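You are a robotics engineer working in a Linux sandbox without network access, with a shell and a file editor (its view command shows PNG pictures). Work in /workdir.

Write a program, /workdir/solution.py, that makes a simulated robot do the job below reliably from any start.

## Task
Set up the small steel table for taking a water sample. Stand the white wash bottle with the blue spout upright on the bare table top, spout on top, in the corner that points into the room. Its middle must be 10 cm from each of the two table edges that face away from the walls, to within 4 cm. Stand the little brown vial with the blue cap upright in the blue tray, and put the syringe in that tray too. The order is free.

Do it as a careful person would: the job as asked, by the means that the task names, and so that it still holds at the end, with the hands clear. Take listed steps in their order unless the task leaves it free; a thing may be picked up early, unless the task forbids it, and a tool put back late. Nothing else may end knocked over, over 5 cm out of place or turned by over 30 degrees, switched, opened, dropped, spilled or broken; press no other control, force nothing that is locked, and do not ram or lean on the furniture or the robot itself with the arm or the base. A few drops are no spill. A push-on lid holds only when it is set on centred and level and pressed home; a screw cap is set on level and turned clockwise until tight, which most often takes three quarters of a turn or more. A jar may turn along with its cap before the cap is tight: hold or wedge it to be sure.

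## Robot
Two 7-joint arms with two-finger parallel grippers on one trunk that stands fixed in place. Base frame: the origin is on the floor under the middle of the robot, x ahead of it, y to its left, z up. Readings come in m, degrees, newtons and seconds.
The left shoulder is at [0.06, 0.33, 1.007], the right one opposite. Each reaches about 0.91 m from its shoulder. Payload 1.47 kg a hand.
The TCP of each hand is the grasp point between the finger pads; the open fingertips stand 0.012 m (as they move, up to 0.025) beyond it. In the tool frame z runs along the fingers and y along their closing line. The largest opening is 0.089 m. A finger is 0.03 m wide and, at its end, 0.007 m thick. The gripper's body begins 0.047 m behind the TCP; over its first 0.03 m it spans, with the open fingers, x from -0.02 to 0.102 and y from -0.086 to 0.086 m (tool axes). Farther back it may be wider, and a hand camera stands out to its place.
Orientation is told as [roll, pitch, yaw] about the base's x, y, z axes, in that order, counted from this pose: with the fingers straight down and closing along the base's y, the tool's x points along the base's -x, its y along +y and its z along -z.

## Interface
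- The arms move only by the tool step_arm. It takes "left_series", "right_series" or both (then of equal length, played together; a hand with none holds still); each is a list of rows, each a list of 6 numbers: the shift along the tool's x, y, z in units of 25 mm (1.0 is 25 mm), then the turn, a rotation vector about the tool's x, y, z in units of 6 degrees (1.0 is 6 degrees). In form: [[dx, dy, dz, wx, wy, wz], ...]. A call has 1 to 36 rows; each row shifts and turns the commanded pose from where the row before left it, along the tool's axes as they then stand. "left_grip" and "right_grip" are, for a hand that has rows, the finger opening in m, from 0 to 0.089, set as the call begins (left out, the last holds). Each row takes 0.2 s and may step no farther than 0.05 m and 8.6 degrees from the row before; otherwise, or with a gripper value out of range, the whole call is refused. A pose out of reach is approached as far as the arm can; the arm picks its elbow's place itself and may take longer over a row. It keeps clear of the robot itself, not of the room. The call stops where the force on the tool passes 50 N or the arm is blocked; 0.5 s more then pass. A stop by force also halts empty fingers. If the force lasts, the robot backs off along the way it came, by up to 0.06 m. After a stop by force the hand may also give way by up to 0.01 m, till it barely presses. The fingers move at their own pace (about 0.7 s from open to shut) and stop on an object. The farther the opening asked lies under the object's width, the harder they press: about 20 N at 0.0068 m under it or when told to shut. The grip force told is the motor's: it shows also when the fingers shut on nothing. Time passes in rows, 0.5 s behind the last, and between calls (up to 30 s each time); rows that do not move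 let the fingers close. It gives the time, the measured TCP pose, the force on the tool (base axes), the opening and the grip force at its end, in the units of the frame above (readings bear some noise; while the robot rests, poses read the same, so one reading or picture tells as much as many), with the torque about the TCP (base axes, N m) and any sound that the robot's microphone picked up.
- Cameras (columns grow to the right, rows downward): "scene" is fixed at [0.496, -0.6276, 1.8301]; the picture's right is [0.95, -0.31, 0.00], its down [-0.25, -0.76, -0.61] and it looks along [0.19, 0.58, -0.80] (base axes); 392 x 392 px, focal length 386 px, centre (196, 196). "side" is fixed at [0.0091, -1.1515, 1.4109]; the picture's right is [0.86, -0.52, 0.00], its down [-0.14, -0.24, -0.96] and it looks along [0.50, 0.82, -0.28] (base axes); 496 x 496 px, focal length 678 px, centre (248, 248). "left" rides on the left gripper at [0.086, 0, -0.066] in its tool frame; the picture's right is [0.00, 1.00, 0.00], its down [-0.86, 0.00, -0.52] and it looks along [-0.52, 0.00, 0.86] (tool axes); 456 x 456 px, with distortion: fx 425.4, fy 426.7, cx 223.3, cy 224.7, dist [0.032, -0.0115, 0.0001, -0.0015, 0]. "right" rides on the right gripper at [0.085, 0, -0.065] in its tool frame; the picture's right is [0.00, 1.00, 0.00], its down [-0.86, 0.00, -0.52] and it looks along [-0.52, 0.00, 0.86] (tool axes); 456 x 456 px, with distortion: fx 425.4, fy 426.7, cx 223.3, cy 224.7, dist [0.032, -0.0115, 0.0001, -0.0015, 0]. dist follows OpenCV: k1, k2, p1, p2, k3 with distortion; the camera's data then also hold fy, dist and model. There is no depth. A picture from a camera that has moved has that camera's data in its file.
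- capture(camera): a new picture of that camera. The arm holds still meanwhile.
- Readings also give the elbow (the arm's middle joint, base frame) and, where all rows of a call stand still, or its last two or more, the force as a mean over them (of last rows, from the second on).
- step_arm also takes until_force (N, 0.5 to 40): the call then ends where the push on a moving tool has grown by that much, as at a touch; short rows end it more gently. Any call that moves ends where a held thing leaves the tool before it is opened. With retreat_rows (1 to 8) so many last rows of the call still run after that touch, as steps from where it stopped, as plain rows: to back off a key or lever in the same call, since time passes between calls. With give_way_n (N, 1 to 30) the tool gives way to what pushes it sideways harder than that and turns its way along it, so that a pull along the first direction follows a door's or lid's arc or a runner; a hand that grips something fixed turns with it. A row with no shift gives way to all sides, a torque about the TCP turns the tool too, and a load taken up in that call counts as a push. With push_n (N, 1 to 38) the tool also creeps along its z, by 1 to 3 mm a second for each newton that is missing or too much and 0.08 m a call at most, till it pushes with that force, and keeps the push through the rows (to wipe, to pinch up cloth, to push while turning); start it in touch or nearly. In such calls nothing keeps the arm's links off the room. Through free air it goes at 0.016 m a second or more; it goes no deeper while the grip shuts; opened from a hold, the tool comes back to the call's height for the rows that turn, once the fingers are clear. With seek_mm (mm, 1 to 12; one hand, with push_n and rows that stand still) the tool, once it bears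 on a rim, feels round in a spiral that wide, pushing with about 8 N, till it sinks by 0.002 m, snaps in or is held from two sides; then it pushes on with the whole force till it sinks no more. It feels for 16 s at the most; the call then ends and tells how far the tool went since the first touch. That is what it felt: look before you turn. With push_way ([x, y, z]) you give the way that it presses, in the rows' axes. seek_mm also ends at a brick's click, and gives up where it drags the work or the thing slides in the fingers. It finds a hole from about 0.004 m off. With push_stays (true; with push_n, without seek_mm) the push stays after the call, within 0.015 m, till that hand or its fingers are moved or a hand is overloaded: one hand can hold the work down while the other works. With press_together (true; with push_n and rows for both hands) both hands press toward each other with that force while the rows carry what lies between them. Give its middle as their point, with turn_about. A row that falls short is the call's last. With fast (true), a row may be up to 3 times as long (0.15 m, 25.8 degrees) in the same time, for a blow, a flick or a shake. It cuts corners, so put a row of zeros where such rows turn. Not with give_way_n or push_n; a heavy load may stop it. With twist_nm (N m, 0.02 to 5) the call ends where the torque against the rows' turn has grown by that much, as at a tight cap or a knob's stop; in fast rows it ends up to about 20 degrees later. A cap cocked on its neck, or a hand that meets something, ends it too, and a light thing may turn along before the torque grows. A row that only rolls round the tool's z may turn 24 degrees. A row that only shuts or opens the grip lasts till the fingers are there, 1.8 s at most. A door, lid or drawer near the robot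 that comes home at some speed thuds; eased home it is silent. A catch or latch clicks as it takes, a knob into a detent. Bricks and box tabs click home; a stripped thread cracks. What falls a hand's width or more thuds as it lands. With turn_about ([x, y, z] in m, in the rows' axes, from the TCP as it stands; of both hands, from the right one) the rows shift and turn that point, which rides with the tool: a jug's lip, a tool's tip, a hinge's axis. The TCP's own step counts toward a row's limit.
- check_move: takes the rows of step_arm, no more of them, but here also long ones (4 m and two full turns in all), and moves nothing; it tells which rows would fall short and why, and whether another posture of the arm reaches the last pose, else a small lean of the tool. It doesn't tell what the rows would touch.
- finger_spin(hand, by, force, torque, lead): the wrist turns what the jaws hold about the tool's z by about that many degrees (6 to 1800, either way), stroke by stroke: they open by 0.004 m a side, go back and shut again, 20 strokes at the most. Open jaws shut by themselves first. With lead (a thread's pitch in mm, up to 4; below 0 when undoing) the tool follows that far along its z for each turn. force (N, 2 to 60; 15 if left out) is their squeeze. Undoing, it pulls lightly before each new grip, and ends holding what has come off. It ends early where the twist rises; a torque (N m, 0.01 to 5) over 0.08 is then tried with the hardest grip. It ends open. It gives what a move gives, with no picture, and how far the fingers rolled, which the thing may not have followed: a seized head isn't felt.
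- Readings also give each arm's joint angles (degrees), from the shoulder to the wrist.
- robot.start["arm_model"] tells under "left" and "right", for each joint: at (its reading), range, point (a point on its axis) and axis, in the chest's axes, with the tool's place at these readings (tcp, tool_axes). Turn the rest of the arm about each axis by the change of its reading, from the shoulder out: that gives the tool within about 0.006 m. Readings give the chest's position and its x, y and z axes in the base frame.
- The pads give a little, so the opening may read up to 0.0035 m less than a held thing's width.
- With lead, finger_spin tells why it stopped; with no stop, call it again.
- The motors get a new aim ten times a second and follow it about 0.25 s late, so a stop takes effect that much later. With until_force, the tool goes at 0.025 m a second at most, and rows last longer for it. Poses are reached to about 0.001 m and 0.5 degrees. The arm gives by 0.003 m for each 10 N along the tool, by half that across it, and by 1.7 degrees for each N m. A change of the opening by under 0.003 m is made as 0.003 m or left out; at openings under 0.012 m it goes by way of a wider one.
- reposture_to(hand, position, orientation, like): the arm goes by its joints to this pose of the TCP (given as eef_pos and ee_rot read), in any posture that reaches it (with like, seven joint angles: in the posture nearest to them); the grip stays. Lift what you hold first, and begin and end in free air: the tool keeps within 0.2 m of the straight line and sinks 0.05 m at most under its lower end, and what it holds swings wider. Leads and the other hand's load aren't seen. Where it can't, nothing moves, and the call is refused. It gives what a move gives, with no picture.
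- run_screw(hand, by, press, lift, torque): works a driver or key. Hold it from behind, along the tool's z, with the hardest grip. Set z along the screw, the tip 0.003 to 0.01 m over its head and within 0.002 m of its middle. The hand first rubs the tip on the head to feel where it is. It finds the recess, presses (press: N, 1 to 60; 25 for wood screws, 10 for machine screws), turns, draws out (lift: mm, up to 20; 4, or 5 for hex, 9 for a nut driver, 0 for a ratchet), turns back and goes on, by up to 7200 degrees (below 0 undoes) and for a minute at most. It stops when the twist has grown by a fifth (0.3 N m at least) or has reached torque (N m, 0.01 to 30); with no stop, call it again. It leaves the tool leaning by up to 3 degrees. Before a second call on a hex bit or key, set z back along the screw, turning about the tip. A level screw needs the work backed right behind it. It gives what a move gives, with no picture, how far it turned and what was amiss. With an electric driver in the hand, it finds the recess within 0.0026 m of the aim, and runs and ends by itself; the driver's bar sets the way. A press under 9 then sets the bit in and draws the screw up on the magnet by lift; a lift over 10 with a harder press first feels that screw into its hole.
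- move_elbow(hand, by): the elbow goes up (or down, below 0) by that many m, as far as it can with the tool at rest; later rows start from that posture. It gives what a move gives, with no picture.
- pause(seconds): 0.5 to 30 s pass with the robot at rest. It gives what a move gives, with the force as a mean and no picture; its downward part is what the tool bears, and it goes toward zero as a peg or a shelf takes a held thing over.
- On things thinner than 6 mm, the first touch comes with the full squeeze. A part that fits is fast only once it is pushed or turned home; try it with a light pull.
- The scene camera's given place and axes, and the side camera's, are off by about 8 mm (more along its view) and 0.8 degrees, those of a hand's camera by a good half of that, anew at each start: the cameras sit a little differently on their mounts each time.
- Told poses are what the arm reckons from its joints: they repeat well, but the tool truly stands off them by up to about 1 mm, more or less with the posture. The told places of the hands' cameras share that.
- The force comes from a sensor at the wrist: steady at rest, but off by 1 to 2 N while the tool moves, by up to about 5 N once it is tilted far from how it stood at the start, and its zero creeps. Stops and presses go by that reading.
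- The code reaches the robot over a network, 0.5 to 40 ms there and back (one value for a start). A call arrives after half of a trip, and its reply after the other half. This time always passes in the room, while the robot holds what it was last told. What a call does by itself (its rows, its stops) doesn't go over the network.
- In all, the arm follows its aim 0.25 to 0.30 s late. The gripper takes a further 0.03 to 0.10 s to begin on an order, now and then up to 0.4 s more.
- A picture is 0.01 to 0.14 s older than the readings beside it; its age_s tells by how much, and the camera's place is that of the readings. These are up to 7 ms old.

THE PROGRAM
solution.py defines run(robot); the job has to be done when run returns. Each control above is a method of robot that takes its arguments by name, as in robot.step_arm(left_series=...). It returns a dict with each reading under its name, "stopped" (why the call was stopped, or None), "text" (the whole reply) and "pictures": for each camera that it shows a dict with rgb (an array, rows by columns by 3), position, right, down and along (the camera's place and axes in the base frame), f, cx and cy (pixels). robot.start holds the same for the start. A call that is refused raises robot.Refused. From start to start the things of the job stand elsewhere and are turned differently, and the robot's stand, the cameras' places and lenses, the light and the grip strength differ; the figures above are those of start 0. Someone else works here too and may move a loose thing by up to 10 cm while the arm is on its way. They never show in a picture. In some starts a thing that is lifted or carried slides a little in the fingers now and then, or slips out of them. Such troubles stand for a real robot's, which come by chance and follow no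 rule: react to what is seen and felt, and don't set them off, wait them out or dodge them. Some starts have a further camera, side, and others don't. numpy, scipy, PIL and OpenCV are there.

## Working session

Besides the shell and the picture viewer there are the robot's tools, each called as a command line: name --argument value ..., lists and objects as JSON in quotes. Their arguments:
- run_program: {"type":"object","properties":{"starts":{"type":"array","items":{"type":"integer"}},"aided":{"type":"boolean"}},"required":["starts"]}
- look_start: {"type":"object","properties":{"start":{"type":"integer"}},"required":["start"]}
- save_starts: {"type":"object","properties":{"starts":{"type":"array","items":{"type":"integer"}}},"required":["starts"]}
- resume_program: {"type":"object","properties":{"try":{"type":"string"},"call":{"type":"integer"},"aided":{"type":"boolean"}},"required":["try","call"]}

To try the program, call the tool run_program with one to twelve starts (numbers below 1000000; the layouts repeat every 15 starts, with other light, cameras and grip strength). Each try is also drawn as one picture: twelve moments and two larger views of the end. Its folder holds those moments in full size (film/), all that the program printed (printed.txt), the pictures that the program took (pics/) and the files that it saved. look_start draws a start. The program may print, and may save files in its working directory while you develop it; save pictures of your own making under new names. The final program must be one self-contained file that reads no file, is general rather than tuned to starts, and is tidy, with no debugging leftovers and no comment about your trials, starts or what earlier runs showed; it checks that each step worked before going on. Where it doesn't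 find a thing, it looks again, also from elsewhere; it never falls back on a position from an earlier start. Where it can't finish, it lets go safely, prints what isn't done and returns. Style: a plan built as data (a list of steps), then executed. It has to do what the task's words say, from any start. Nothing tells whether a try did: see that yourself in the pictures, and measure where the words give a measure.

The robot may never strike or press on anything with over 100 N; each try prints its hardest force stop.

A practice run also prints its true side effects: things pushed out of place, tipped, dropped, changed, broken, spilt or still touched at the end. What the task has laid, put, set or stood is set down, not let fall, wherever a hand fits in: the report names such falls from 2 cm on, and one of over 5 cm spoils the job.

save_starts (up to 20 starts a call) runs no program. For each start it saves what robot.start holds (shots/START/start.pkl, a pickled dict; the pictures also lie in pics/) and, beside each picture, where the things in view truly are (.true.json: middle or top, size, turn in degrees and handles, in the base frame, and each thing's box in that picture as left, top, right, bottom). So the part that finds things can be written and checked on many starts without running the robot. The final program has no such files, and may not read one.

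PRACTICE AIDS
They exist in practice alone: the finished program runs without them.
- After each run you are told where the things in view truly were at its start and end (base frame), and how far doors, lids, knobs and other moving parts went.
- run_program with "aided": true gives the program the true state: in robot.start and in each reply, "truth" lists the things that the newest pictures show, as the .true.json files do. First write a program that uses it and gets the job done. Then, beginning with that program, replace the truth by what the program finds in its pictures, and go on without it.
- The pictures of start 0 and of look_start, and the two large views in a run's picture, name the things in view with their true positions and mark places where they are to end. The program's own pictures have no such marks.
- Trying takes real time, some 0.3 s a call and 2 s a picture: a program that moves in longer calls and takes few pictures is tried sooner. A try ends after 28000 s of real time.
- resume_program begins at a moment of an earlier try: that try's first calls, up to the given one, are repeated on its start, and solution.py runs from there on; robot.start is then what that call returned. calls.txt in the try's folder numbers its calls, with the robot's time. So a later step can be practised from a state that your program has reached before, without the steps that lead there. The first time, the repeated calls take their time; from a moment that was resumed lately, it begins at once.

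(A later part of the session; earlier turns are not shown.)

```bash
cd /workdir; cat dev/build.sh; cat src/a_head.py src/b_models.py
```

```text
#!/bin/bash
cd /workdir
case $1 in
aided) cat src/a_head.py src/b_models.py src/c_arm.py src/e_plan.py src/f_body.py src/g_work.py src/h_worker.py dev/aided_sight.py dev/logtail.py > solution.py;;
dev) cat src/*.py dev/logtail.py > solution.py;;
final) cat src/*.py > solution.py;;
esac
python3 -m py_compile solution.py
"""Set up the steel table for a water sample.

The wash bottle goes to the table's free corner, the vial and the syringe into the blue tray.
Things are found by fitting their shapes to camera pictures. Every move is rehearsed on a model of
the arms and the room before it is made, and checked by sight and feel afterwards.
Lengths are in m and angles in degrees; a pose is a 4 x 4 matrix in the base frame.
"""
from collections import namedtuple
from contextlib import suppress
from dataclasses import dataclass
from functools import cached_property
from itertools import chain, islice, product

import cv2
import numpy as np
from scipy.optimize import least_squares
from scipy.spatial.distance import cdist
from scipy.spatial.transform import Rotation

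X, Y, Z = np.eye(3)
HANDS = ("left", "right")


class Setback(Exception):
    """A step went otherwise than planned; it can be planned anew and tried again."""


class Slip(Setback):
    """A carried thing slid down in the fingers, or left them."""


class NoWay(Exception):
    """No safe way was found as things stand."""


# ------------------------------------------------------------------------------------------------
# Geometry
# ------------------------------------------------------------------------------------------------

def shift(offset):
    offset = np.asarray(offset, float)
    pose = np.tile(np.eye(4), offset.shape[:-1] + (1, 1))
    pose[..., :3, 3] = offset
    return pose


def turn(axis, degrees):
    angle = np.radians(np.asarray(degrees, float))[..., None, None]
    cross = np.cross(np.eye(3), axis)
    pose = np.tile(np.eye(4), angle.shape[:-2] + (1, 1))
    pose[..., :3, :3] += np.sin(angle) * cross + (1 - np.cos(angle)) * (cross @ cross)
    return pose


def apply(pose, points):
    """Points (k, 3) under one pose or many: (..., k, 3)."""
    return np.asarray(points) @ np.swapaxes(pose[..., :3, :3], -1, -2) + pose[..., None, :3, 3]


def place(pose):
    return pose[..., :3, 3]


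def length(vector):
    return np.linalg.norm(vector, axis=-1)


def heading(vector):
    return np.degrees(np.arctan2(vector[..., 1], vector[..., 0]))


def grid(*axes):
    return np.array(list(product(*axes)), float)


def span(low, high, step):
    """Evenly spaced values from low to high, no more than a step apart."""
    return np.linspace(low, high, int(np.ceil(max(high - low, 0) / step - 1e-6)) + 1)


def pieces_of(items, most=9):
    """Items split evenly into pieces of at most so many."""
    return np.array_split(items, -(-len(items) // most))


def turn_between(start, end):
    """The rotation vector from one pose to another, in the first one's axes."""
    return Rotation.from_matrix(start[:3, :3].T @ end[:3, :3]).as_rotvec(degrees=True)


def blend(start, end, part):
    """The pose, or poses, so far along the straight way from start to end."""
    part = np.asarray(part, float)[..., None]
    pose = shift(place(start) + part * (place(end) - place(start)))
    rotation = Rotation.from_rotvec(part * turn_between(start, end), degrees=True)
    pose[..., :3, :3] = start[:3, :3] @ rotation.as_matrix()
    return pose


def line(start, end):
    """The poses of a straight move, without its start."""
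    count = max(length(place(end) - place(start)) / 0.015, length(turn_between(start, end)) / 5, 1)
    return blend(start, end, np.linspace(0, 1, int(np.ceil(count)) + 1)[1:])


@dataclass
class Solid:
    """A box, or a cylinder along its z, that is to be given a margin of room."""
    pose: np.ndarray
    half: np.ndarray
    cylinder: bool = False
    colour: str = None
    margin: float = 0.0

    def at(self, pose, margin):
        return Solid(pose @ self.pose, self.half, self.cylinder, self.colour, margin)

    def distance(self, points):
        local = np.abs((points - place(self.pose)) @ self.pose[:3, :3])
        if self.cylinder:
            out = [np.hypot(local[..., 0], local[..., 1]) - self.half[0], local[..., 2] - self.half[2]]
        else:
            out = [local[..., i] - self.half[i] for i in range(3)]
        outside = np.sqrt(sum(np.maximum(side, 0) ** 2 for side in out))
        return outside + np.minimum(np.maximum.reduce(out), 0) - self.margin

    def hit(self, origins, rays):
        """How many times its own length each ray goes before it meets the solid; endless if it misses."""
        start, way = (origins - place(self.pose)) @ self.pose[:3, :3], rays @ self.pose[:3, :3] + 1e-12
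        centre, reach = -start / way, np.abs(self.half / way)
        enter, leave = centre[..., 2] - reach[..., 2], centre[..., 2] + reach[..., 2]
        if self.cylinder:
            speed = np.hypot(way[..., 0], way[..., 1])
            nearest = -(start[..., 0] * way[..., 0] + start[..., 1] * way[..., 1]) / speed ** 2
            inside = self.half[0] ** 2 - ((start[..., 0] * way[..., 1] - start[..., 1] * way[..., 0]) / speed) ** 2
            sides = [(nearest, np.sign(inside) * np.sqrt(np.abs(inside)) / speed)]
        else:
            sides = [(centre[..., i], reach[..., i]) for i in (0, 1)]
        for mean, half in sides:
            enter, leave = np.maximum(enter, mean - half), np.minimum(leave, mean + half)
        return np.where((enter < leave) & (leave > 0), enter, np.inf)


def box(low, high, colour=None):
    low, high = np.array(low, float), np.array(high, float)
    return Solid(shift((low + high) / 2), (high - low) / 2, False, colour)


def rod(start, end, radius, colour=None):
    start, end = np.array(start, float), np.array(end, float)
    way = end - start
    pose = shift((start + end) / 2) @ turn(Z, heading(way)) @ turn(Y, np.degrees(np.arccos(way[2] / length(way))))
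    return Solid(pose, np.array([radius, radius, length(way) / 2]), True, colour)


def drum(bottom, top, radius, colour=None):
    return rod(bottom * Z, top * Z, radius, colour)


def tube(corners, radius, colour=None):
    return [rod(start, end, radius, colour) for start, end in zip(corners, corners[1:])]


def balls_in(low, high, radius):
    """Balls (x, y, z, radius) that fill a box."""
    return grid(*(span(a + radius, b - radius, 1.8 * radius) for a, b in zip(low, high)), [radius])


def balls_along(start, end, radius):
    start, end = np.array(start, float), np.array(end, float)
    parts = span(0, 1, 1.2 * radius / max(length(end - start), 1e-6))[:, None]
    return np.c_[start + parts * (end - start), np.full(len(parts), radius)]


def clearance(centres, radii, solids):
    """The least room between balls (..., k, 3) and solids: (...). Far solids are passed over."""
    room = np.full(centres.shape[:-2], 0.2)
    if centres.size:
        low, high = centres.reshape(-1, 3).min(0), centres.reshape(-1, 3).max(0)
        for solid in solids:
            if solid.distance((low + high) / 2) < length(high - low) / 2 + np.max(radii) + 0.05:
                room = np.minimum(room, (solid.distance(centres) - radii).min(-1))
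    return room


# ------------------------------------------------------------------------------------------------
# The shapes of the furniture and the things
# ------------------------------------------------------------------------------------------------

# The table's frame lies in the middle of its top: x along the long side towards one wall, y towards
# the other. So the corner that points into the room is the one at -x, -y.
TABLE_HEIGHT = 0.85
TABLE_HALF = np.array([0.35, 0.28, 0.0])
TABLE_TOP = box((-0.35, -0.28, -0.04), (0.35, 0.28, 0.0))
POSTS = grid((-0.35, 0.35), (-0.28, 0.28), [0.0])
HOLES = grid(np.linspace(-0.265, 0.265, 18), np.linspace(-0.21, 0.21, 15), [0.0])
HOLE_RADIUS, HOLE_PITCH = 0.01, 0.0306
ROOM = [box((-2.0, 0.37, -1.0), (1.0, 1.0, 2.0)),           # back wall
        box((0.51, -2.0, -1.0), (1.0, 1.0, 2.0)),           # side wall
        box((-2.0, 0.075, -0.02), (-0.485, 0.4, 0.56)),     # water polisher
        box((-2.0, 0.05, 0.03), (-0.54, 0.1, 0.37)),        # its gauge and button
        box((-2.0, 0.03, 0.03), (-0.63, 0.1, 0.37)),        # its valve, switch and handle
        box((-2.0, 0.2, -1.0), (-0.485, 0.4, 2.0))]         # its pipes
MAST = rod((-0.07, 0, 0.7), (-0.07, 0, 2.0), 0.04)          # the robot's own, in the base frame
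AIRSPACE = box((-0.35, -0.28, 0.0), (0.35, 0.28, 0.24))     # where anything on the table may be
BOTTLE_SPOT = np.array([0.10, 0.10, 0.0]) - TABLE_HALF

TRAY_HALF = np.array([0.15, 0.10, 0.0])
TRAY_FLOOR = 0.004
TRAY_HEIGHT = 0.07

# A grip: where along a thing's axis it is taken, its width there, and how much worse it is than the best.
Grip = namedtuple("Grip", "along width cost", defaults=[0.0])


@dataclass
class Shape:
    """A thing's parts in its own frame, whose z runs along the thing from its foot."""
    parts: list
    size: float = 0.0              # along z
    girth: float = 0.0             # the height of its axis when it lies
    standing_grips: tuple = ()
    lying_grips: tuple = ()
    slide: float = 0.025           # how far it can slide down in the fingers and still be held

    @cached_property
    def balls(self):
        """Small balls just under the thing's surface."""
        centres = []
        for part in self.parts:
            inner = np.maximum(part.half - 0.004, 0)
            if part.cylinder:
                around, along = grid(np.arange(0, 360, 45), span(-part.half[2], part.half[2], 0.012)).T
                points = turn(Z, around)[:, :3, 0] * inner + along[:, None] * Z
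            else:
                points = grid(*(span(-half, half, 0.015) for half in inner))
            centres.append(apply(part.pose, points))
        return np.insert(np.unique(np.concatenate(centres).round(4), axis=0), 3, 0.004, axis=1)


GLASSES_SIDE = np.array([(0.0, 0.077, 0.043), (0.038, 0.0715, 0.043), (0.064, 0.056, 0.043), (0.074, 0.033, 0.043),
                         (0.067, -0.037, 0.041), (0.06, -0.073, 0.003)])
GLASSES_FRAME = np.r_[GLASSES_SIDE[:0:-1] * [-1, 1, 1], GLASSES_SIDE]
SPOUT = [(0, 0, 0.168), (0, 0, 0.215), (0.007, 0, 0.2235), (0.041, 0, 0.2225)]
# Held low on its body, the bottle stays upright between the pads even if it slides; the cap is the last choice.
BOTTLE_GRIPS = (Grip(0.085, 0.0705), Grip(0.097, 0.0705, 0.4), Grip(0.11, 0.0705, 0.9), Grip(0.17, 0.046, 3.0))

SHAPES = {
    "tray": Shape([box((-0.15, -0.1, 0), (-0.143, 0.1, 0.07)), box((0.143, -0.1, 0), (0.15, 0.1, 0.07)),
                   box((-0.15, -0.1, 0), (0.15, -0.093, 0.07)), box((-0.15, 0.093, 0), (0.15, 0.1, 0.07))]),
    "bottle": Shape([drum(0.148, 0.169, 0.023, "blue"), *tube(SPOUT, 0.0037, "blue"), drum(0.0, 0.124, 0.0357, "white"),
                     drum(0.124, 0.138, 0.032), drum(0.138, 0.148, 0.022)],
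                    0.23, 0.036, BOTTLE_GRIPS, BOTTLE_GRIPS[:2], 0.05),
    "glasses": Shape([*tube(GLASSES_FRAME[5::-1], 0.0028, "black"), *tube(GLASSES_FRAME[5:], 0.0028, "black"),
                      *tube(GLASSES_FRAME[2:-2] * [1, 1, 0.5], 0.006)]),
    "syringe": Shape([drum(0.0005, 0.0075, 0.0113, "blue"), drum(0.012, 0.092, 0.0075, "white"),
                      box((-0.0105, -0.016, 0.092), (0.0105, 0.016, 0.095), "white"), drum(0.095, 0.118, 0.0037, "white"),
                      box((-0.0085, -0.0085, 0.118), (0.0085, 0.0085, 0.12), "white")],
                     0.12, 0.011, (), (Grip(0.056, 0.016), Grip(0.04, 0.016, 0.1), Grip(0.07, 0.016, 0.2))),
    "vial": Shape([drum(0.046, 0.058, 0.0139, "blue"), drum(0.001, 0.046, 0.0123, "brown")],
                  0.06, 0.013, (Grip(0.045, 0.027),), (Grip(0.042, 0.027),)),
}


def standing(spot, yaw):
    return shift(spot) @ turn(Z, yaw)


def lying(name, spot, yaw):
    """The pose of a thing that lies with its middle over a spot and its axis at a heading."""
    shape = SHAPES[name]
    return standing(spot, yaw) @ shift(shape.girth * Z) @ turn(Y, 90) @ shift(-shape.size / 2 * Z)


def is_upright(pose):
    return pose[2, 2] > 0.9


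def middle(name, pose):
    return apply(pose, [SHAPES[name].size / 2 * Z])[..., 0, :]


def ends(name, pose):
    return apply(pose, [0 * Z, SHAPES[name].size * Z])


def room_around(name, poses, solids):
    balls = SHAPES[name].balls
    return clearance(apply(poses, balls[:, :3]), balls[:, 3], solids)


class World:
    """Where the table and the things on it were last seen."""

    def __init__(self):
        self.table = None
        self.things = {}

    def in_tray(self, points, inset=0.0):
        if "tray" not in self.things:
            return np.zeros(len(points), bool)
        local = apply(np.linalg.inv(self.things["tray"]), points)
        return (np.abs(local[..., :2]) < TRAY_HALF[:2] - inset).all(-1)

    def ground(self, points):
        """The height of the surface under points."""
        return TABLE_HEIGHT + TRAY_FLOOR * self.in_tray(points)

    def surfaces(self):
        solids = [TABLE_TOP.at(self.table, 0.001)]
        if "tray" in self.things:
            solids.append(box(-TRAY_HALF, TRAY_HALF + TRAY_FLOOR * Z).at(self.things["tray"], 0.001))
        return solids

    def fixtures(self):
        posts = [rod(post - 0.8 * Z, post + 0.025 * Z, 0.023).at(self.table, 0.005) for post in POSTS]
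        return posts + [solid.at(self.table, 0.012) for solid in ROOM] + [MAST]

    def solids_of(self, name, margin=0.005):
        return [part.at(self.things[name], margin) for part in SHAPES[name].parts]

    def obstacles(self, without=None):
        return self.fixtures() + [s for name in self.things if name != without for s in self.solids_of(name)]
```

```bash
cd /workdir; cat src/c_arm.py src/d_sight.py
```

```text
# ------------------------------------------------------------------------------------------------
# The arms
# ------------------------------------------------------------------------------------------------

WIDE_OPEN = 0.089
FINGERS_DOWN = np.diag([1.0, -1.0, -1.0, 1.0])      # with the hand's camera on the +x side
CAMERA_PLACE = np.array([0.0855, 0.0, -0.0655])
CAMERA_WAY = np.array([-0.5165, 0.0, 0.8563])
FINGERTIPS_SEEN = np.array([0.0, 0.03, 0.113])       # the point between them, in the camera's axes
# The edges by which a fingertip shows in that camera, from the middle of the tip's inner edge.
FINGERTIP_EDGES = np.array([((-0.0148, 0, -0.016), (-0.0148, 0, -0.003)), ((-0.012, 0, -0.001), (0.012, 0, -0.001)),
                            ((0.015, 0.0025, -0.0013), (0.015, 0.0072, -0.0013)),
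                            ((0.015, 0.0076, -0.003), (0.015, 0.0076, -0.017))])
WRIST_BACK, WRIST_OFFSET, WRIST_REACH = 0.247, 0.076, 0.642


def tool_turn(bearing, tilt):
    """Fingers down, then tilted to point towards a bearing, the camera on their upper side."""
    return turn(Z, bearing) @ turn(Y, -np.asarray(tilt)) @ FINGERS_DOWN


def fingertip(opening):
    """How far the fingertips stand beyond the TCP; they swing forward as they shut."""
    return np.sqrt(0.055 ** 2 - (opening / 2 - 0.009) ** 2) - 0.030


def finger_balls(opening):
    inner, tip = opening / 2, fingertip(opening)
    knuckle = (0, inner + 0.012, tip - 0.045)
    bend = (0, min(inner + 0.039, 0.076), tip - 0.078)
    finger = np.concatenate([balls_in((-0.015, inner, tip - 0.02), (0.015, inner + 0.007, tip), 0.0035),
                             balls_in((-0.015, inner, tip - 0.045), (0.015, inner + 0.014, tip - 0.011), 0.007),
                             balls_along(knuckle, bend, 0.011), balls_along(bend, (0, 0.045, -0.08), 0.011)])
    return np.concatenate([finger, finger * [1, -1, 1, 1]])


HAND_BALLS = np.concatenate([
    balls_in((-0.021, -0.052, -0.08), (0.038, 0.052, -0.046), 0.012),       # body
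    balls_in((-0.038, -0.052, -0.15), (0.038, 0.052, -0.075), 0.024),
    [(0, 0, -0.16, 0.047), (0, 0, -0.19, 0.052), (0, 0, -0.225, 0.056), (0, 0, -0.26, 0.056)],     # wrist
    balls_in((-0.06, -0.022, -0.123), (-0.03, 0.022, -0.077), 0.012),       # block on the back
    balls_along((0.04, 0, -0.122), (0.08, 0, -0.095), 0.01),                # camera and its stalk
    [(0.092, 0, -0.082, 0.026)]])


def hand_balls(opening):
    return np.concatenate([finger_balls(opening), HAND_BALLS])


def is_untwisted(joints):
    """Whether neither the upper arm nor the forearm is rolled far about its own length."""
    return abs(joints[2]) < 85 and abs(joints[4]) < 70


class Arm:
    """One arm's kinematics. Joint angles come in rows: (n, 7)."""

    def __init__(self, name, start):
        model = start["arm_model"][name]
        chest = shift(start["chest position"])
        chest[:3, :3] = np.transpose(start["chest axes"])
        self.name = name
        self.at = np.array(model["at"])
        self.low, self.high = np.transpose(model["range"])
        self.axes = np.array(model["axis"]) @ chest[:3, :3].T
        self.axes /= length(self.axes)[:, None]
        self.points = apply(chest, model["point"])
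        self.tool = chest @ shift(model["tcp"])
        self.tool[:3, :3] = Rotation.from_matrix(chest[:3, :3] @ np.transpose(model["tool_axes"])).as_matrix()
        self.shoulder = self.points[1]

    def frames(self, joints):
        """The tool's poses, and the joints' axes and points."""
        moved = np.eye(4)
        axes, points = np.empty((2, len(joints), 7, 3))
        for i, (axis, point) in enumerate(zip(self.axes, self.points)):
            swing = turn(axis, joints[:, i] - self.at[i])
            swing[:, :3, 3] = point - swing[:, :3, :3] @ point
            moved = moved @ swing
            axes[:, i] = moved[:, :3, :3] @ axis
            points[:, i] = moved[:, :3, :3] @ point + place(moved)
        return moved @ self.tool, axes, points

    def approach(self, joints, targets, freedom=1.0, damping=1e-5):
        """One least-squares step towards the targets, and how far off they were."""
        tool, axes, points = self.frames(joints)
        jacobian = np.concatenate([np.cross(axes, place(tool)[:, None] - points), axes], -1) * np.c_[freedom]
        twist = Rotation.from_matrix(targets[:, :3, :3] @ np.swapaxes(tool[:, :3, :3], 1, 2)).as_rotvec()
        error = np.c_[place(targets) - place(tool), twist]
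        gram = np.swapaxes(jacobian, 1, 2) @ jacobian + damping * np.eye(6)
        change = np.degrees(jacobian @ np.linalg.solve(gram, error[..., None]))[..., 0] * freedom
        change /= np.maximum(np.abs(change).max(1, keepdims=True) / 25, 1)
        return joints + change, length(error * [1, 1, 1, 0.2, 0.2, 0.2])

    def stretch(self, poses):
        """How far the wrist is from the shoulder."""
        way = poses[..., :3, 2]
        back = place(poses) - WRIST_BACK * way - self.shoulder
        along = (back * way).sum(-1)
        return np.hypot(along, length(back - along[..., None] * way) - WRIST_OFFSET)

    def in_range(self, joints):
        return ((joints > self.low + 3) & (joints < self.high - 3)).all(-1)

    def solve(self, poses, elbow=0.0):
        """Postures for poses with the elbow up, or swung aside by an angle, and which of them are good."""
        bearing = heading(place(poses) - WRIST_BACK * poses[:, :3, 2] - self.shoulder)
        local = turn(Z, -bearing) @ poses
        tilt = np.degrees(np.arctan2(local[:, 0, 2], -local[:, 2, 2]))
        joints = np.tile([0.0, 0.0, elbow, 90.0, 0.0, 0.0, 0.0], (len(poses), 1))
        joints[:, 0] = bearing * np.sign(self.axes[0, 2]) - elbow
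        joints[:, 5] = 90 - tilt
        tool, axes, _ = self.frames(joints)
        rest = np.swapaxes(tool, 1, 2)[:, :3, :3] @ poses[:, :3, :3]
        joints[:, 6] = heading(rest[:, :, 0]) * np.sign((axes[:, 6] * tool[:, :3, 2]).sum(-1))
        for _ in range(16):
            joints, error = self.approach(joints, poses, np.array([1, 1, 0.2, 1, 0.6, 1, 1]), 1e-4)
        return joints, (error < 0.001) & self.in_range(joints)

    def follow(self, joints, path):
        """The postures that the arm takes along a path, or None if it can't follow it smoothly."""
        postures = [np.array(joints, float)[None]]
        if self.stretch(path).max() > max(WRIST_REACH, self.stretch(self.frames(postures[0])[0])[0]):
            return None
        for pose in path[:, None]:
            joints = postures[-1]
            for _ in range(3):
                joints, error = self.approach(joints, pose)
            if error[0] > 0.002 or np.abs(joints - postures[-1]).max() > 11 or not self.in_range(joints)[0]:
                return None
            postures.append(joints)
        return np.concatenate(postures[1:])

    def link_balls(self, joints):
        """Balls that enclose the links from the shoulder to the wrist: centres (n, k, 3) and radii."""
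        _, axes, points = self.frames(joints)
        shoulder, upper, elbow, wrist = (points[:, i] for i in (1, 2, 3, 5))
        forearm = axes[:, 4] * np.sign(((wrist - elbow) * axes[:, 4]).sum(-1, keepdims=True))
        knuckle, outward = wrist - 0.265 * forearm, np.sign(self.shoulder[1]) * axes
        balls = [(shoulder + part * (upper - shoulder), 0.07) for part in (0, 0.25, 0.5, 0.75, 1)]
        balls += [(shoulder + side * 0.05 * axes[:, 1], 0.065) for side in (-1, 1)]
        balls += [(elbow - 0.04 * outward[:, 3], 0.06), (wrist - 0.03 * outward[:, 5], 0.064)]
        balls += [(elbow + part * (knuckle - elbow) + 0.07 * outward[:, 3], 0.058) for part in (0, 0.5, 1)]
        balls += [(wrist - back * forearm, 0.066) for back in span(0, 0.31, 0.04)]
        balls += [(wrist - back * forearm + 0.05 * outward[:, 5], 0.064) for back in (0, 0.045, 0.09, 0.135)]
        return np.stack([centre for centre, _ in balls], 1), np.array([radius for _, radius in balls])

    def awkwardness(self, joints):
        """A cost for postures near the joints' ends, stretched or folded, or with a wrist that may flip."""
        near_end = np.clip(1 - np.minimum(joints - self.low, self.high - joints) / 25, 0, 1).max(-1)
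        stretched = np.clip((self.stretch(self.frames(joints)[0]) - 0.6) / 0.04, 0, None) ** 2
        straight = np.clip(1 - np.abs(joints[:, 5]) / 25, 0, 1)
        sideways = np.abs(joints[:, 4]) / 60 * (1 + straight)
        folded = np.clip((joints[:, 3] - 152) / 15, 0, None) ** 2
        return near_end + 0.7 * stretched + folded + straight ** 2 + sideways ** 2 + (joints[:, 6] / 180) ** 2


# ------------------------------------------------------------------------------------------------
# Seeing
# ------------------------------------------------------------------------------------------------

COLOURS = ("blue", "white", "brown", "black", "tray")
SET_OFF = np.array([0.3, 0.0, 0.0, 0.7, 0.8])       # how much it tells against an edge if the colour goes on beyond it
SHARP, SOFT = 0, 1

# Points on edges, each with its piece of the edge as a vector, a point just inside and one just outside the shape,
# its colour, and the pose that it belongs to.
Outline = namedtuple("Outline", "points tangents inner outer colour owner")


def ramp(values, low, high):
    return np.clip((values - low) / (high - low), 0, 1)


def blur(image, width):
    return cv2.GaussianBlur(image, (0, 0), width)


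def edge_directions(image, scale, faint=0.022):
    """The way that edges run, as cosine and sine of the doubled angle: so a jumble cancels out."""
    smooth = blur(image, 0.8 * scale)
    across, down = (cv2.Sobel(smooth, cv2.CV_32F, *way, scale=scale / 8) for way in ((1, 0), (0, 1)))
    xx, xy, yy = (across ** 2).sum(-1), (across * down).sum(-1), (down ** 2).sum(-1)
    return np.dstack([yy - xx, -2 * xy]) / (xx + yy + faint ** 2)[..., None]


def edges_of(part):
    """The edges of a box, or of a cylinder taken as a prism: the vectors of an outline and both faces' normals."""
    count = 4 if not part.cylinder else 16 if part.half[0] > 0.005 else 8
    normals = turn(Z, np.arange(count) * 360 / count)[:, :3, 0]
    ring = turn(Z, (np.arange(count) + 0.5) * 360 / count)[:, :3, 0] * part.half * (1 if part.cylinder else 2 ** 0.5)
    up, step = part.half[2] * Z, max(part.half.max() / 8, 0.004)
    rows = []
    for i in range(count):
        for start, end, face in ((ring[i] - up, ring[i] + up, normals[(i + 1) % count]),
                                 (ring[i - 1] + up, ring[i] + up, Z), (ring[i - 1] - up, ring[i] - up, -Z)):
            pieces = int(np.ceil(length(end - start) / step))
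            for point in start + (np.arange(pieces)[:, None] + 0.5) / pieces * (end - start):
                inward = point * np.minimum(0.45, 0.008 / part.half)
                rows.append((point, (end - start) / pieces, point - inward, point + 1.5 * inward, normals[i], face))
    return np.array(rows) @ part.pose[:3, :3].T + np.outer([1, 0, 1, 1, 0, 0], place(part.pose))


class Look:
    """How a shape shows in pictures. Its first part is the mark by which it is first looked for."""

    def __init__(self, parts, step, turn_step, whole_turn=360, has_nose=False):
        self.parts, self.step, self.has_nose = parts, step, has_nose
        self.turns = np.arange(0, whole_turn, turn_step)
        self.colours = np.array([COLOURS.index(part.colour) if part.colour else -1 for part in parts])
        edges = {i: edges_of(part) for i, part in enumerate(parts) if part.colour}
        self.edges = np.concatenate(list(edges.values()))
        self.part = np.concatenate([np.full(len(rows), i) for i, rows in edges.items()])

    def outline(self, eyes):
        """The outlines as seen from eyes (n, 3) in the shape's frame, without what its own parts hide."""
        points, faces = self.edges[:, 0], self.edges[:, 4:]
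        fronts = np.einsum("ni,kfi->nkf", eyes, faces) > (points[:, None] * faces).sum(-1)
        owner, index = np.nonzero(fronts[..., 0] != fronts[..., 1])
        for i, part in enumerate(self.parts):
            alike = self.colours[self.part[index]] == self.colours[i]
            met = part.hit(eyes[owner], self.edges[index, np.where(alike, 0, 2)] - eyes[owner])
            shows = (self.part[index] == i) | (met > np.where(alike, 9, 1))
            owner, index = owner[shows], index[shows]
        return Outline(*np.swapaxes(self.edges[index, :4], 0, 1), self.colours[self.part[index]], owner)

    def probes(self):
        """A few points inside the coloured parts, and their colours."""
        chosen = np.linspace(0, len(self.edges) - 1, 16).astype(int)
        return self.edges[chosen, 2], self.colours[self.part[chosen]]


# With the steps in place and in turn by which each is searched for.
LOOKS = {"tray": Look([box((-0.15, -0.099, 0.002), (0.15, 0.099, 0.067), "tray")], 0.008, 4, whole_turn=180),
         "bottle": Look(SHAPES["bottle"].parts, 0.005, 4, has_nose=True),
         "glasses": Look(SHAPES["glasses"].parts[:10], 0.003, 3),
         "syringe": Look(SHAPES["syringe"].parts, 0.004, 4),
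         "vial": Look(SHAPES["vial"].parts, 0.004, 8)}


class View:
    """A picture as maps of colours and edge directions, with the pose of the camera that took it."""

    def __init__(self, picture):
        self.focal = np.array([picture["f"], picture.get("fy", picture["f"])])
        self.centre = np.array([picture["cx"], picture["cy"]])
        self.size = picture["rgb"].shape[1::-1]
        self.pose = shift(picture["position"])
        self.pose[:3, :3] = Rotation.from_matrix(np.c_[picture["right"], picture["down"], picture["along"]]).as_matrix()
        lens = np.r_[np.c_[np.diag(self.focal), self.centre], [Z]]
        straight = cv2.initUndistortRectifyMap(lens, np.array(picture.get("dist", np.zeros(5)), float), None, lens,
                                               self.size, cv2.CV_32FC1)
        rgb = cv2.remap(picture["rgb"].astype(np.float32), *straight, cv2.INTER_LINEAR, None, cv2.BORDER_REPLICATE)
        self.rgb = rgb = blur(rgb, 0.6) / rgb.max(-1).mean()
        level = rgb.max(-1)
        blue = ramp((rgb[..., 2] - rgb[..., 0]) / (rgb[..., 2] + rgb[..., 0] + 0.15), 0.12, 0.3)
        black = (1 - blue) * ramp(level, 0.8, 0.55)
        label = 0.7 * (1 - blue) * ramp(level, 0.5, 1.1)
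        self.colours = np.stack([blue * ramp(level, 0.1, 0.7), (1 - blue) * ramp(level, 0.75, 1.15),
                                 np.maximum(black, label), black, blue])
        self.depth = np.full(level.shape, 9, np.float32)        # of whatever is known to stand in the way
        self.known_directions = {}

    def directions(self, scale):
        """The picture's edge directions at a scale, sharp and soft."""
        if scale not in self.known_directions:
            sharp = edge_directions(self.rgb, scale)
            self.known_directions[scale] = sharp, 1.4 * blur(sharp, 2.5 * scale)
        return self.known_directions[scale]

    def to_camera(self, points):
        return (points - place(self.pose)) @ self.pose[:3, :3]

    def pixels(self, points):
        """Where points, given in the camera's axes, show."""
        return points[..., :2] / np.maximum(points[..., 2:], 1e-3) * self.focal + self.centre

    def locate(self, points):
        """The rows and columns of points in the camera's axes, and whether they can be seen."""
        pixels = self.pixels(points) + 0.5
        column, row = (np.clip(pixels[..., i], 1, self.size[i] - 2).astype(int) for i in (0, 1))
        within = (np.abs(pixels[..., 0] - column) < 1) & (np.abs(pixels[..., 1] - row) < 1) & (points[..., 2] > 0.03)
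        return row, column, within & (points[..., 2] < self.depth[row, column] + 0.004)

    def evidence(self, outline, poses, focus):
        """For each pose and colour, the length of outline in view, and how much of it the picture bears out."""
        poses = np.linalg.inv(self.pose) @ poses
        vectors = np.stack(outline[:4], 1) @ np.swapaxes(poses[outline.owner, :3, :3], 1, 2)
        points, inner, outer = (vectors[:, i] + place(poses)[outline.owner] for i in (0, 2, 3))
        across, down = (self.pixels(points + vectors[:, 1] / 2) - self.pixels(points - vectors[:, 1] / 2)).T
        squared = across ** 2 + down ** 2 + 1e-9
        row, column, seen = self.locate(points)
        scale = 4 - int(np.searchsorted([0.125, 0.2, 0.36], np.median(points[seen, 2]) if seen.any() else 1))
        cosine, sine = self.directions(scale)[focus][row, column].T
        agreement = (cosine * (across ** 2 - down ** 2) + sine * 2 * across * down) / squared
        inside, outside = (self.colours[(outline.colour, *self.locate(where)[:2])] for where in (inner, outer))
        weights = np.sqrt(squared) * seen / scale
        borne = weights * inside * (1 - SET_OFF[outline.colour] * outside) * (0.2 + 0.8 * agreement)
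        slots = outline.owner * len(COLOURS) + outline.colour
        return np.stack([np.bincount(slots, values, len(poses) * len(COLOURS)).reshape(len(poses), -1)
                         for values in (weights, borne)])


def likeness(evidence):
    """From 0 to 1, how well every colour of a shape is borne out; what is barely seen stays doubtful."""
    seen, borne = evidence
    shares = np.clip((borne + 0.2 * 15) / (seen + 15), 0.02, 2)
    weights = np.sqrt(seen) + 1e-6
    return np.exp((weights * np.log(shares)).sum(-1) / weights.sum(-1))


def evidence_for(name, poses, views, focus=SHARP):
    inverse = np.linalg.inv(poses)
    return sum((view.evidence(LOOKS[name].outline(apply(inverse, [place(view.pose)])[:, 0]), poses, focus)
                for view in views), np.zeros((2, len(poses), len(COLOURS))))


def glance(views, points, colours):
    """How well points (..., 3) show the colours that they should have, in the views that see them."""
    total, count = 0.0, 0.01
    for view in views:
        row, column, seen = view.locate(view.to_camera(points))
        total, count = total + seen * view.colours[colours, row, column], count + seen
    return total / count


def has_lost_colour(name, pose, view):
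    """Whether most of what a view shows of a thing's place has other colours than the thing."""
    look = LOOKS[name]
    row, column, seen = view.locate(view.to_camera(apply(pose, look.edges[:, 2])))
    return seen.sum() > 10 and view.colours[look.colours[look.part], row, column][seen].mean() < 0.5


def showing(views, name, pose):
    """The views in which some of a thing at this pose can be seen."""
    return [view for view in views if view.locate(view.to_camera(apply(pose, LOOKS[name].edges[::3, 0])))[2].any()]


def spun(name, pose, views):
    """The pose turned about its own axis till most of its outline is borne out; as it is, if in doubt."""
    poses = pose @ turn(Z, np.arange(0, 360, 6))
    seen, borne = evidence_for(name, poses, views, SOFT).sum(-1)
    return poses[np.argmax(borne - 0.3 * seen + 2.0 * (np.arange(len(poses)) == 0))]


def refine(name, pose, views):
    """The best fit near a pose on level ground, and its likeness."""
    look, views = LOOKS[name], showing(views, name, pose)
    points = look.edges[:, 0]
    reach = np.ptp(apply(pose, points)[:, :2], axis=0).max() / 2
    pivot = 0 * Z if is_upright(pose) else points.mean(0)
    moves = grid((0, -1, 1), (0, -1, 1), (0, -1, 1) if reach > 0.02 else [0])
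    for size, focus in ((0.002, SOFT), (0.001, SHARP), (0.0005, SHARP)):
        if look.has_nose and size > 0.0005:
            pose = spun(name, pose, views)
        for _ in range(8):
            centre = apply(pose, [pivot])[0]
            poses = shift(centre + size * moves * [1, 1, 0]) @ turn(Z, np.degrees(size / reach) * moves[:, 2])
            poses = poses @ shift(-centre) @ pose
            fits = likeness(evidence_for(name, poses, views, focus))
            pose = poses[np.argmax(fits)]
            if np.argmax(fits) == 0:
                break
    return pose, fits.max()


def search(name, views, spots, solids):
    """The best fit of a thing, standing or lying, clear of the solids and with its mark over one of the spots."""
    look, shape = LOOKS[name], SHAPES[name]
    stances = [(np.eye(4), [0] if shape.standing_grips else look.turns)]
    if shape.lying_grips:
        stances = stances[:bool(shape.standing_grips)] + [(lying(name, 0 * Z, 0), look.turns)]
    points, colours = look.probes()
    found = []
    for stance, turns in stances:
        mark = place(stance @ look.parts[0].pose)
        marked = spots[glance(views, spots + mark * Z, look.colours[0]) > 0.5]
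        turned = turn(Z, turns) @ shift(-mark * [1, 1, 0]) @ stance
        if not len(marked):
            continue
        rough = np.array([glance(views, marked[:, None] + apply(pose, points), colours).mean(1) for pose in turned])
        best = np.argsort(-rough, axis=None)[:2500 if len(turns) > 1 else None]
        poses = shift(marked[best % len(marked)]) @ turned[best // len(marked)]
        fits = np.concatenate([likeness(evidence_for(name, some, views, SOFT))
                               for some in np.array_split(poses, len(poses) // 500 + 1)])
        ends = apply(poses, points[[0, -1]])
        for _ in range(3):
            i = np.argmax(fits)
            if fits[i] > 0.25:
                found.append(refine(name, poses[i], views))
                fits[length(ends - ends[i]).max(1) < 0.015] = 0
    possible = [(pose, fit) for pose, fit in found if room_around(name, pose, solids) > -0.008]
    return max(possible, key=lambda entry: entry[1], default=(None, 0.0))
```

```bash
cd /workdir; cat src/d_table.py src/f_body.py src/g_work.py
```

```text
class HandView(View):
    """A view from a hand's camera, which has the hand's own fingers in the way."""

    def __init__(self, picture, hand, tool, opening):
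        super().__init__(picture)
        self.hand, self.tool, self.opening, self.told = hand, tool, opening, self.pose

    def hide(self, solids):
        """Notes what the fingers and these solids hide."""
        pixels = np.dstack(np.meshgrid(*(np.arange(1.5, side, 4) for side in self.size)))
        rays = np.insert((pixels - self.centre) / self.focal, 2, 1, -1) @ self.pose[:3, :3].T
        depth = np.minimum.reduce([np.full(rays.shape[:2], 9.0)] + [s.hit(place(self.pose), rays) for s in solids])
        self.depth = cv2.resize(depth.astype(np.float32), self.size, interpolation=cv2.INTER_NEAREST)
        balls = finger_balls(self.opening)
        for centre, radius in zip(self.to_camera(apply(self.tool, balls[:, :3])), balls[:, 3]):
            if centre[2] > max(1.5 * radius, length(centre[:2]) / 2):
                cv2.circle(self.depth, self.pixels(centre).round().astype(int).tolist(),
                           int(1.15 * self.focal[0] * radius / centre[2] + 3), 0.0, -1)


def holes_in(view, cell=0.002):
    """The middles of the round holes that a view shows at the height of the table top."""
    corner = np.array([0.0, -1.1, TABLE_HEIGHT])
    plane = corner + cell * np.insert(np.dstack(np.meshgrid(np.arange(1.4 / cell), np.arange(2.2 / cell))), 2, 0, -1)
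    pixels = view.pixels(view.to_camera(plane)).astype(np.float32)
    directions = edge_directions(cv2.remap(view.rgb, pixels, None, cv2.INTER_LINEAR), 1, 0.015)
    offsets = np.arange(-8, 9) + 1j * np.arange(-8, 9)[:, None]
    ring = np.exp(-(np.abs(offsets) - HOLE_RADIUS / cell) ** 2)
    ring = -ring / ring.sum() * np.exp(2j * np.angle(offsets))
    roundness = cv2.filter2D(directions[..., 0], -1, ring.real) + cv2.filter2D(directions[..., 1], -1, ring.imag)
    highest = cv2.dilate(roundness, cv2.getStructuringElement(cv2.MORPH_ELLIPSE, (25, 25)))
    peaks = np.nonzero((roundness > 0.55) & (roundness == highest))
    down, across = np.gradient(roundness)
    bend = np.minimum(cv2.Laplacian(roundness, -1)[peaks] / 2, -1e-3)
    return plane[peaks] - cell * np.c_[across[peaks] / bend, down[peaks] / bend, 0 * bend]


def table_around(sightings):
    """The table's pose from the holes that several views show, measured from the rows nearest to the robot."""
    ways, holes = [], []
    for points in sightings:
        first, second = np.nonzero(np.abs(cdist(points, points) - HOLE_PITCH) < 0.003)
        ways += list(heading(points[second] - points[first]))
        holes += list(points[np.bincount(first, minlength=len(points)) >= 2])
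    if len(holes) < 20:
        return None
    yaw = np.angle(np.exp(4j * np.radians(ways)).sum(), deg=True) / 4
    yaw += 90 * np.floor((heading(np.mean(holes, 0)) - yaw) / 90)
    low, high = np.sort(apply(turn(Z, -yaw), holes), 0)[[1, -2]]
    return turn(Z, yaw) @ shift(np.maximum(low + HOLES.max(0), (low + high) / 2))


def mount_by_fingers(views):
    """The shift and roll that a hand's camera has on its mount, from where it sees the black fingertips."""
    view = views[-1]
    bright = ramp(np.max([view.rgb.max(-1) for view in views], 0), 0.3, 0.8)
    one = np.linspace(*FINGERTIP_EDGES.swapaxes(0, 1), 8) + [0, view.opening / 2, fingertip(view.opening)]
    points = apply(np.linalg.inv(view.told) @ view.tool, np.stack([one, one * [1, -1, 1]]))
    along = np.gradient(view.pixels(points), axis=1)
    outward = (along[..., ::-1] * np.reshape([1, -1, -1, 1], (2, 1, 1, 2)) / length(along)[..., None]).reshape(-1, 2)
    coarse, fine = grid(span(-9, 9, 1), span(-9, 9, 1), span(-12, 12, 2), [0]), grid(*[span(-2, 2, 1)] * 4)
    mount = np.eye(4)
    for width, moves in ((8, 0.002 * coarse), (4, 0.001 * fine), (2, 0.0005 * fine), (2, 0.0002 * fine)):
        mounts = mount @ shift(moves[:, :3]) @ turn(Z, 500 * moves[:, 3])
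        pixels = view.pixels(apply(np.linalg.inv(mounts), points.reshape(-1, 3)))
        outer, inner = (cv2.remap(blur(bright, width / 2), np.float32(pixels + side * width * outward), None,
                                  cv2.INTER_LINEAR, None, cv2.BORDER_REPLICATE) for side in (1, -1))
        mount = mounts[np.argmax((outer - inner).sum(1))]
    return mount


def settle(table, views, sightings):
    """The table's pose, and each camera's tilt about its fingertips, that bring the holes onto their grid."""
    def unpack(values):
        tilts = {}
        for hand, tilt in zip(HANDS, values[3:].reshape(2, 3)):
            tilts[hand] = shift(FINGERTIPS_SEEN) @ turn(X, tilt[0]) @ turn(Y, tilt[1]) @ turn(Z, tilt[2])
            tilts[hand] = tilts[hand] @ shift(-FINGERTIPS_SEEN)
        return table @ shift(0.01 * values[:3] * [1, 1, 0]) @ turn(Z, values[2]), tilts

    def misfit(values):
        pose, tilts = unpack(values)
        errors = [0.5 * values[3:] / np.tile([0.5, 0.5, 0.15], 2)]
        for view, points in zip(views, sightings):
            camera = np.linalg.inv(pose) @ view.pose @ tilts[view.hand]
            rays = view.to_camera(points) @ camera[:3, :3].T
            holes = place(camera) - rays * place(camera)[2] / rays[:, 2:]
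            errors.append((holes - HOLES[cdist(holes, HOLES).argmin(1)])[:, :2].ravel() / 0.002)
        return np.concatenate(errors)

    rough = least_squares(misfit, np.zeros(9), loss="cauchy", f_scale=4.0)
    return unpack(least_squares(misfit, rough.x, loss="cauchy", f_scale=0.5).x)


SURE, PLAUSIBLE, GONE = 0.55, 0.38, 0.22        # likenesses
IN_PLAIN_VIEW = 45                              # length of outline


class Sight:
    """Keeps the world up to date from pictures."""

    def __init__(self, body, world):
        self.body, self.world = body, world
        self.mounts = {hand: np.eye(4) for hand in HANDS}

    def view(self, hand):
        view = HandView(self.body.picture(hand), hand, self.body.tool(hand), self.body.opening(hand))
        view.pose = view.told @ self.mounts[hand]
        return view

    def find_table(self, views):
        self.world.table = table_around([holes_in(view) for view in views])
        return self.world.table is not None

    def calibrate(self, views):
        """Finds how the hands' cameras sit on their mounts, and with that the table's true place."""
        for hand in HANDS:
            own = [view for view in views if view.hand == hand]
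            self.mounts[hand] = mount_by_fingers(own or [self.view(hand)])
        for view in views:
            view.pose = view.told @ self.mounts[view.hand]
        sightings = [holes_in(view) for view in views]
        table = table_around(sightings)
        if table is None:
            raise NoWay("the table top wasn't seen from above")
        self.world.table, tilts = settle(table, views, sightings)
        for hand in HANDS:
            self.mounts[hand] = self.mounts[hand] @ tilts[hand]
        for view in views:
            view.pose = view.told @ self.mounts[view.hand]

    def screen(self, name, views):
        """Notes in the views what the other things hide, and gives their solids."""
        others = [other for other in self.world.things if other not in (name, "glasses")]
        solids = [solid for other in others for solid in self.world.solids_of(other, 0.0)]
        for view in views:
            view.hide(solids)
        return solids

    def find(self, name, views, within=np.inf):
        """Looks for a thing where it was, then around that place. Notes the best fit and gives its likeness."""
        world, step = self.world, LOOKS[name].step
        others, last = self.screen(name, views), world.things.get(name)
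        pose, fit = (None, 0.0) if last is None else refine(name, last, views)
        if fit < SURE or length(place(pose) - place(last)) > 0.008:
            spots = apply(world.table, grid(*(span(-half, half, step) for half in TABLE_HALF)))
            if last is not None:
                spots = spots[length(spots - place(last)) < within]
            if name != "tray":
                spots[:, 2] = world.ground(spots)
            # Over the tray everything is blue, so the spots there must not crowd out the others.
            over_tray = world.in_tray(spots, -0.02) & (name != "tray")
            found = [search(name, views, spots[part], others) for part in (over_tray, ~over_tray)]
            pose, fit = max((pose, fit + 0.03), *found, key=lambda entry: entry[1])
        if fit >= PLAUSIBLE:
            world.things[name] = pose
        return fit

    def shows(self, name, view):
        self.screen(name, [view])
        return evidence_for(name, self.world.things[name][None], [view])[0].sum() > IN_PLAIN_VIEW

    def check_others(self, name, view):
        """Makes sure that the other things in plain view are still where they were."""
        for other, pose in self.world.things.items():
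            if other != name and self.shows(other, view):
                pose, fit = refine(other, pose, [view])
                if fit < GONE and has_lost_colour(other, pose, view):
                    raise Setback(f"the {other} isn't where it was")

    def check(self, name, view, leeway):
        """Makes sure that a thing is where it should be, if the view shows that place, and notes just where."""
        if self.shows(name, view):
            before = ends(name, self.world.things[name])
            if self.find(name, [view], 0.2) < PLAUSIBLE or length(ends(name, self.world.things[name]) - before).max() > leeway:
                raise Setback(f"the {name} isn't where it should be")


# ------------------------------------------------------------------------------------------------
# Driving the robot
# ------------------------------------------------------------------------------------------------

ROW_SHIFT, ROW_TURN, MOST_ROWS = 0.025, 6.0, 36


class Body:
    """The robot's controls and its latest readings."""

    def __init__(self, robot):
        self.robot = robot
        self.readings = robot.start
        self.arms = {hand: Arm(hand, robot.start) for hand in HANDS}

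    def tool(self, hand):
        pose = shift(self.readings[f"{hand}_eef_pos"])
        attitude = Rotation.from_euler("xyz", self.readings[f"{hand}_ee_rot"], degrees=True)
        pose[:3, :3] = attitude.as_matrix() * [-1, 1, -1]
        return pose

    def joints(self, hand):
        return np.array(self.readings[f"{hand}_joint angles"], float)

    def opening(self, hand):
        return self.readings[f"{hand}_gripper_width"]

    def squeeze(self, hand):
        return self.readings[f"{hand}_finger_force"]

    def support(self, hand):
        """The upward force on the tool."""
        return self.readings[f"{hand}_wrist_force"][2]

    def call(self, control, **arguments):
        try:
            self.readings = getattr(self.robot, control)(**arguments)
        except self.robot.Refused as refusal:
            raise Setback(f"a move was refused: {refusal}") from refusal

    def step(self, hand, rows, **options):
        """Runs rows, and tells why they were stopped, if they were."""
        self.call("step_arm", **{f"{hand}_series": np.round(rows, 5).tolist()}, **options)
        return self.readings["stopped"]

    def grip(self, hand, opening):
        self.step(hand, np.zeros((1, 6)), **{f"{hand}_grip": float(opening)})

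    def follow(self, hand, path, pace=0.04, **options):
        """Moves along a path, by at most the pace (m) a row. Tells why it was stopped, if it was."""
        corners = np.concatenate([self.tool(hand)[None], path])
        effort = [max(length(place(b) - place(a)) / pace, length(turn_between(a, b)) / min(200 * pace + 2, 8), 1e-6)
                  for a, b in zip(corners, corners[1:])]
        done = np.r_[0, np.cumsum(effort)]
        speeds = np.ones(int(np.ceil(done[-1])) + (2 if done[-1] > 3 else 0))
        if done[-1] > 3:
            speeds[[0, -1]], speeds[[1, -2]] = 1 / 3, 2 / 3
        marks = np.interp(np.cumsum(speeds) / speeds.sum() * done[-1], done, np.arange(len(done)))
        poses = [blend(corners[i], corners[i + 1], mark - i) for mark in marks for i in [min(int(mark), len(path) - 1)]]
        for batch in pieces_of(poses, MOST_ROWS):
            starts = np.concatenate([self.tool(hand)[None], batch[:-1]])
            rows = [np.r_[place(np.linalg.inv(a) @ b) / ROW_SHIFT, turn_between(a, b) / ROW_TURN]
                    for a, b in zip(starts, batch)]
            stopped = self.step(hand, rows, **options)
            if stopped:
                return stopped
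        return None

    def swing(self, hand, postures):
        """Moves by the joints, in pieces short enough to keep to the rehearsed way."""
        pieces = int(np.ceil((np.abs(postures[-1] - self.joints(hand)) / [35, 35, 25, 35, 20, 45, 75]).max()))
        for piece in np.array_split(postures, np.clip(pieces, 1, len(postures))):
            tool = self.arms[hand].frames(piece[-1:])[0][0]
            attitude = Rotation.from_matrix(tool[:3, :3] * [-1, 1, -1]).as_euler("xyz", degrees=True)
            self.call("reposture_to", hand=hand, position=place(tool).tolist(), orientation=attitude.tolist(),
                      like=piece[-1].tolist())
            if self.readings["stopped"] or np.abs(self.joints(hand) - piece[-1]).max() > 60:
                return self.readings["stopped"] or "the arm took another posture"
        return None

    def move(self, hand, route, pace=0.04, **options):
        """Follows a route and makes sure that the hand got to the end of each leg."""
        for leg in route:
            if leg.ndim == 2:
                end = self.arms[hand].frames(leg[-1:])[0][0]
                stopped = np.abs(leg[-1] - self.joints(hand)).max() > 1 and self.swing(hand, leg)
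            else:
                end = leg[-1]
                stopped = not self.is_at(hand, end, 0.0015, 0.7) and self.follow(hand, leg, pace, **options)
                if not stopped and not self.is_at(hand, end, 0.005, 2.0) and self.is_at(hand, end, 0.03, 10.0):
                    stopped = self.follow(hand, line(self.tool(hand), end), 0.005, **options)
            if stopped or not self.is_at(hand, end, 0.008, 3.0):
                raise Setback(f"the {hand} hand didn't get there: {stopped or 'it fell short'}")

    def is_at(self, hand, pose, within, within_turn):
        tool = self.tool(hand)
        return length(place(tool) - place(pose)) < within and length(turn_between(tool, pose)) < within_turn

    def picture(self, camera):
        return self.robot.capture(camera=camera)["pictures"][camera]


# ------------------------------------------------------------------------------------------------
# Choosing what to do next
# ------------------------------------------------------------------------------------------------

Step = namedtuple("Step", "name where upright undone")

EASY, BEARABLE = 2.5, 5.0                               # costs of a transfer
STAGING_PLACES = grid((-0.12, 0.1), (-0.15, 0.0), [0])  # in the open, on the robot's side of the table


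def target_of(world, step):
    if step.where == "tray":
        spots = apply(world.things["tray"], grid(span(-0.12, 0.12, 0.02), span(-0.07, 0.07, 0.0175), [TRAY_FLOOR]))
        return Target(spots, np.zeros(len(spots)), step.upright)
    offsets = grid((-0.015, 0, 0.015), (-0.015, 0, 0.015), [0])
    return Target(apply(world.table, BOTTLE_SPOT + offsets), 60 * length(offsets), step.upright)


def target_near(planner, spot, upright):
    """Spots near a given one and out of the bottle's way. What lies there is to point at an arm's shoulder."""
    world = planner.world
    shoulder = min((arm.shoulder for arm in planner.body.arms.values()), key=lambda at: length(at - spot))
    spots = apply(world.table, grid(span(-0.28, 0.28, 0.035), span(-0.21, 0.21, 0.035), [0]))
    spots = spots[world.in_tray(spots, 0.02) if world.in_tray([spot])[0] else ~world.in_tray(spots, -0.02)]
    spots[:, 2] = world.ground(spots)
    in_the_way = length(spots - apply(world.table, [BOTTLE_SPOT])) < 0.11
    return Target(spots, 6 * length(spots - spot) + 1.0 * in_the_way, upright, None if upright else heading(spot - shoulder))


def is_done(world, step):
    pose = world.things.get(step.name)
    if pose is None or (step.upright and not is_upright(pose)):
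        return False
    if step.where == "tray":
        return world.in_tray(ends(step.name, pose)).all()
    return np.abs(place(np.linalg.inv(world.table) @ pose) - BOTTLE_SPOT)[:2].max() < 0.025


def by_way_of_table(planner, step, most_cost):
    """A transfer to a free spot, from which the thing can be taken on to its place, or at least be stood up."""
    world, name = planner.world, step.name
    now = world.things[name]
    here = middle(name, now)
    places = sorted(apply(world.table, STAGING_PLACES), key=lambda spot: length(spot - here))
    stances = [step.upright]
    if step.upright and not is_upright(now):
        places, stances = [here] + places, [True, False]
    best = None
    for upright, spot in product(stances, places):
        first = planner.transfer(name, target_near(planner, spot, upright))
        if first:
            world.things[name] = first.goal
            target = target_of(world, step) if upright == step.upright else target_near(planner, spot, True)
            second = planner.transfer(name, target, most_cost)
            world.things[name] = now
            if second:
                best, most_cost = first, second.cost
                if second.cost < EASY:
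                    break
    return best


def easiest_transfer(planner, steps):
    """The first step's transfer that is easy now, else the least hard one, else one by way of the table."""
    options = []
    for step in steps:
        transfer = planner.transfer(step.name, target_of(planner.world, step))
        if transfer and transfer.cost < EASY:
            return transfer
        if transfer:
            options.append(transfer)
    best = min(options, key=lambda transfer: transfer.cost, default=None)
    if best and best.cost < BEARABLE:
        return best
    detours = (by_way_of_table(planner, step, BEARABLE if best else np.inf) for step in steps)
    return next(filter(None, detours), best)


def next_transfer(planner, steps):
    """What to do now, or None. Things that share a place go in the plan's order if they can: the first needs more room."""
    behind = [step for i, step in enumerate(steps) if step.where in [earlier.where for earlier in steps[:i]]]
    return easiest_transfer(planner, [step for step in steps if step not in behind]) or easiest_transfer(planner, behind)
```

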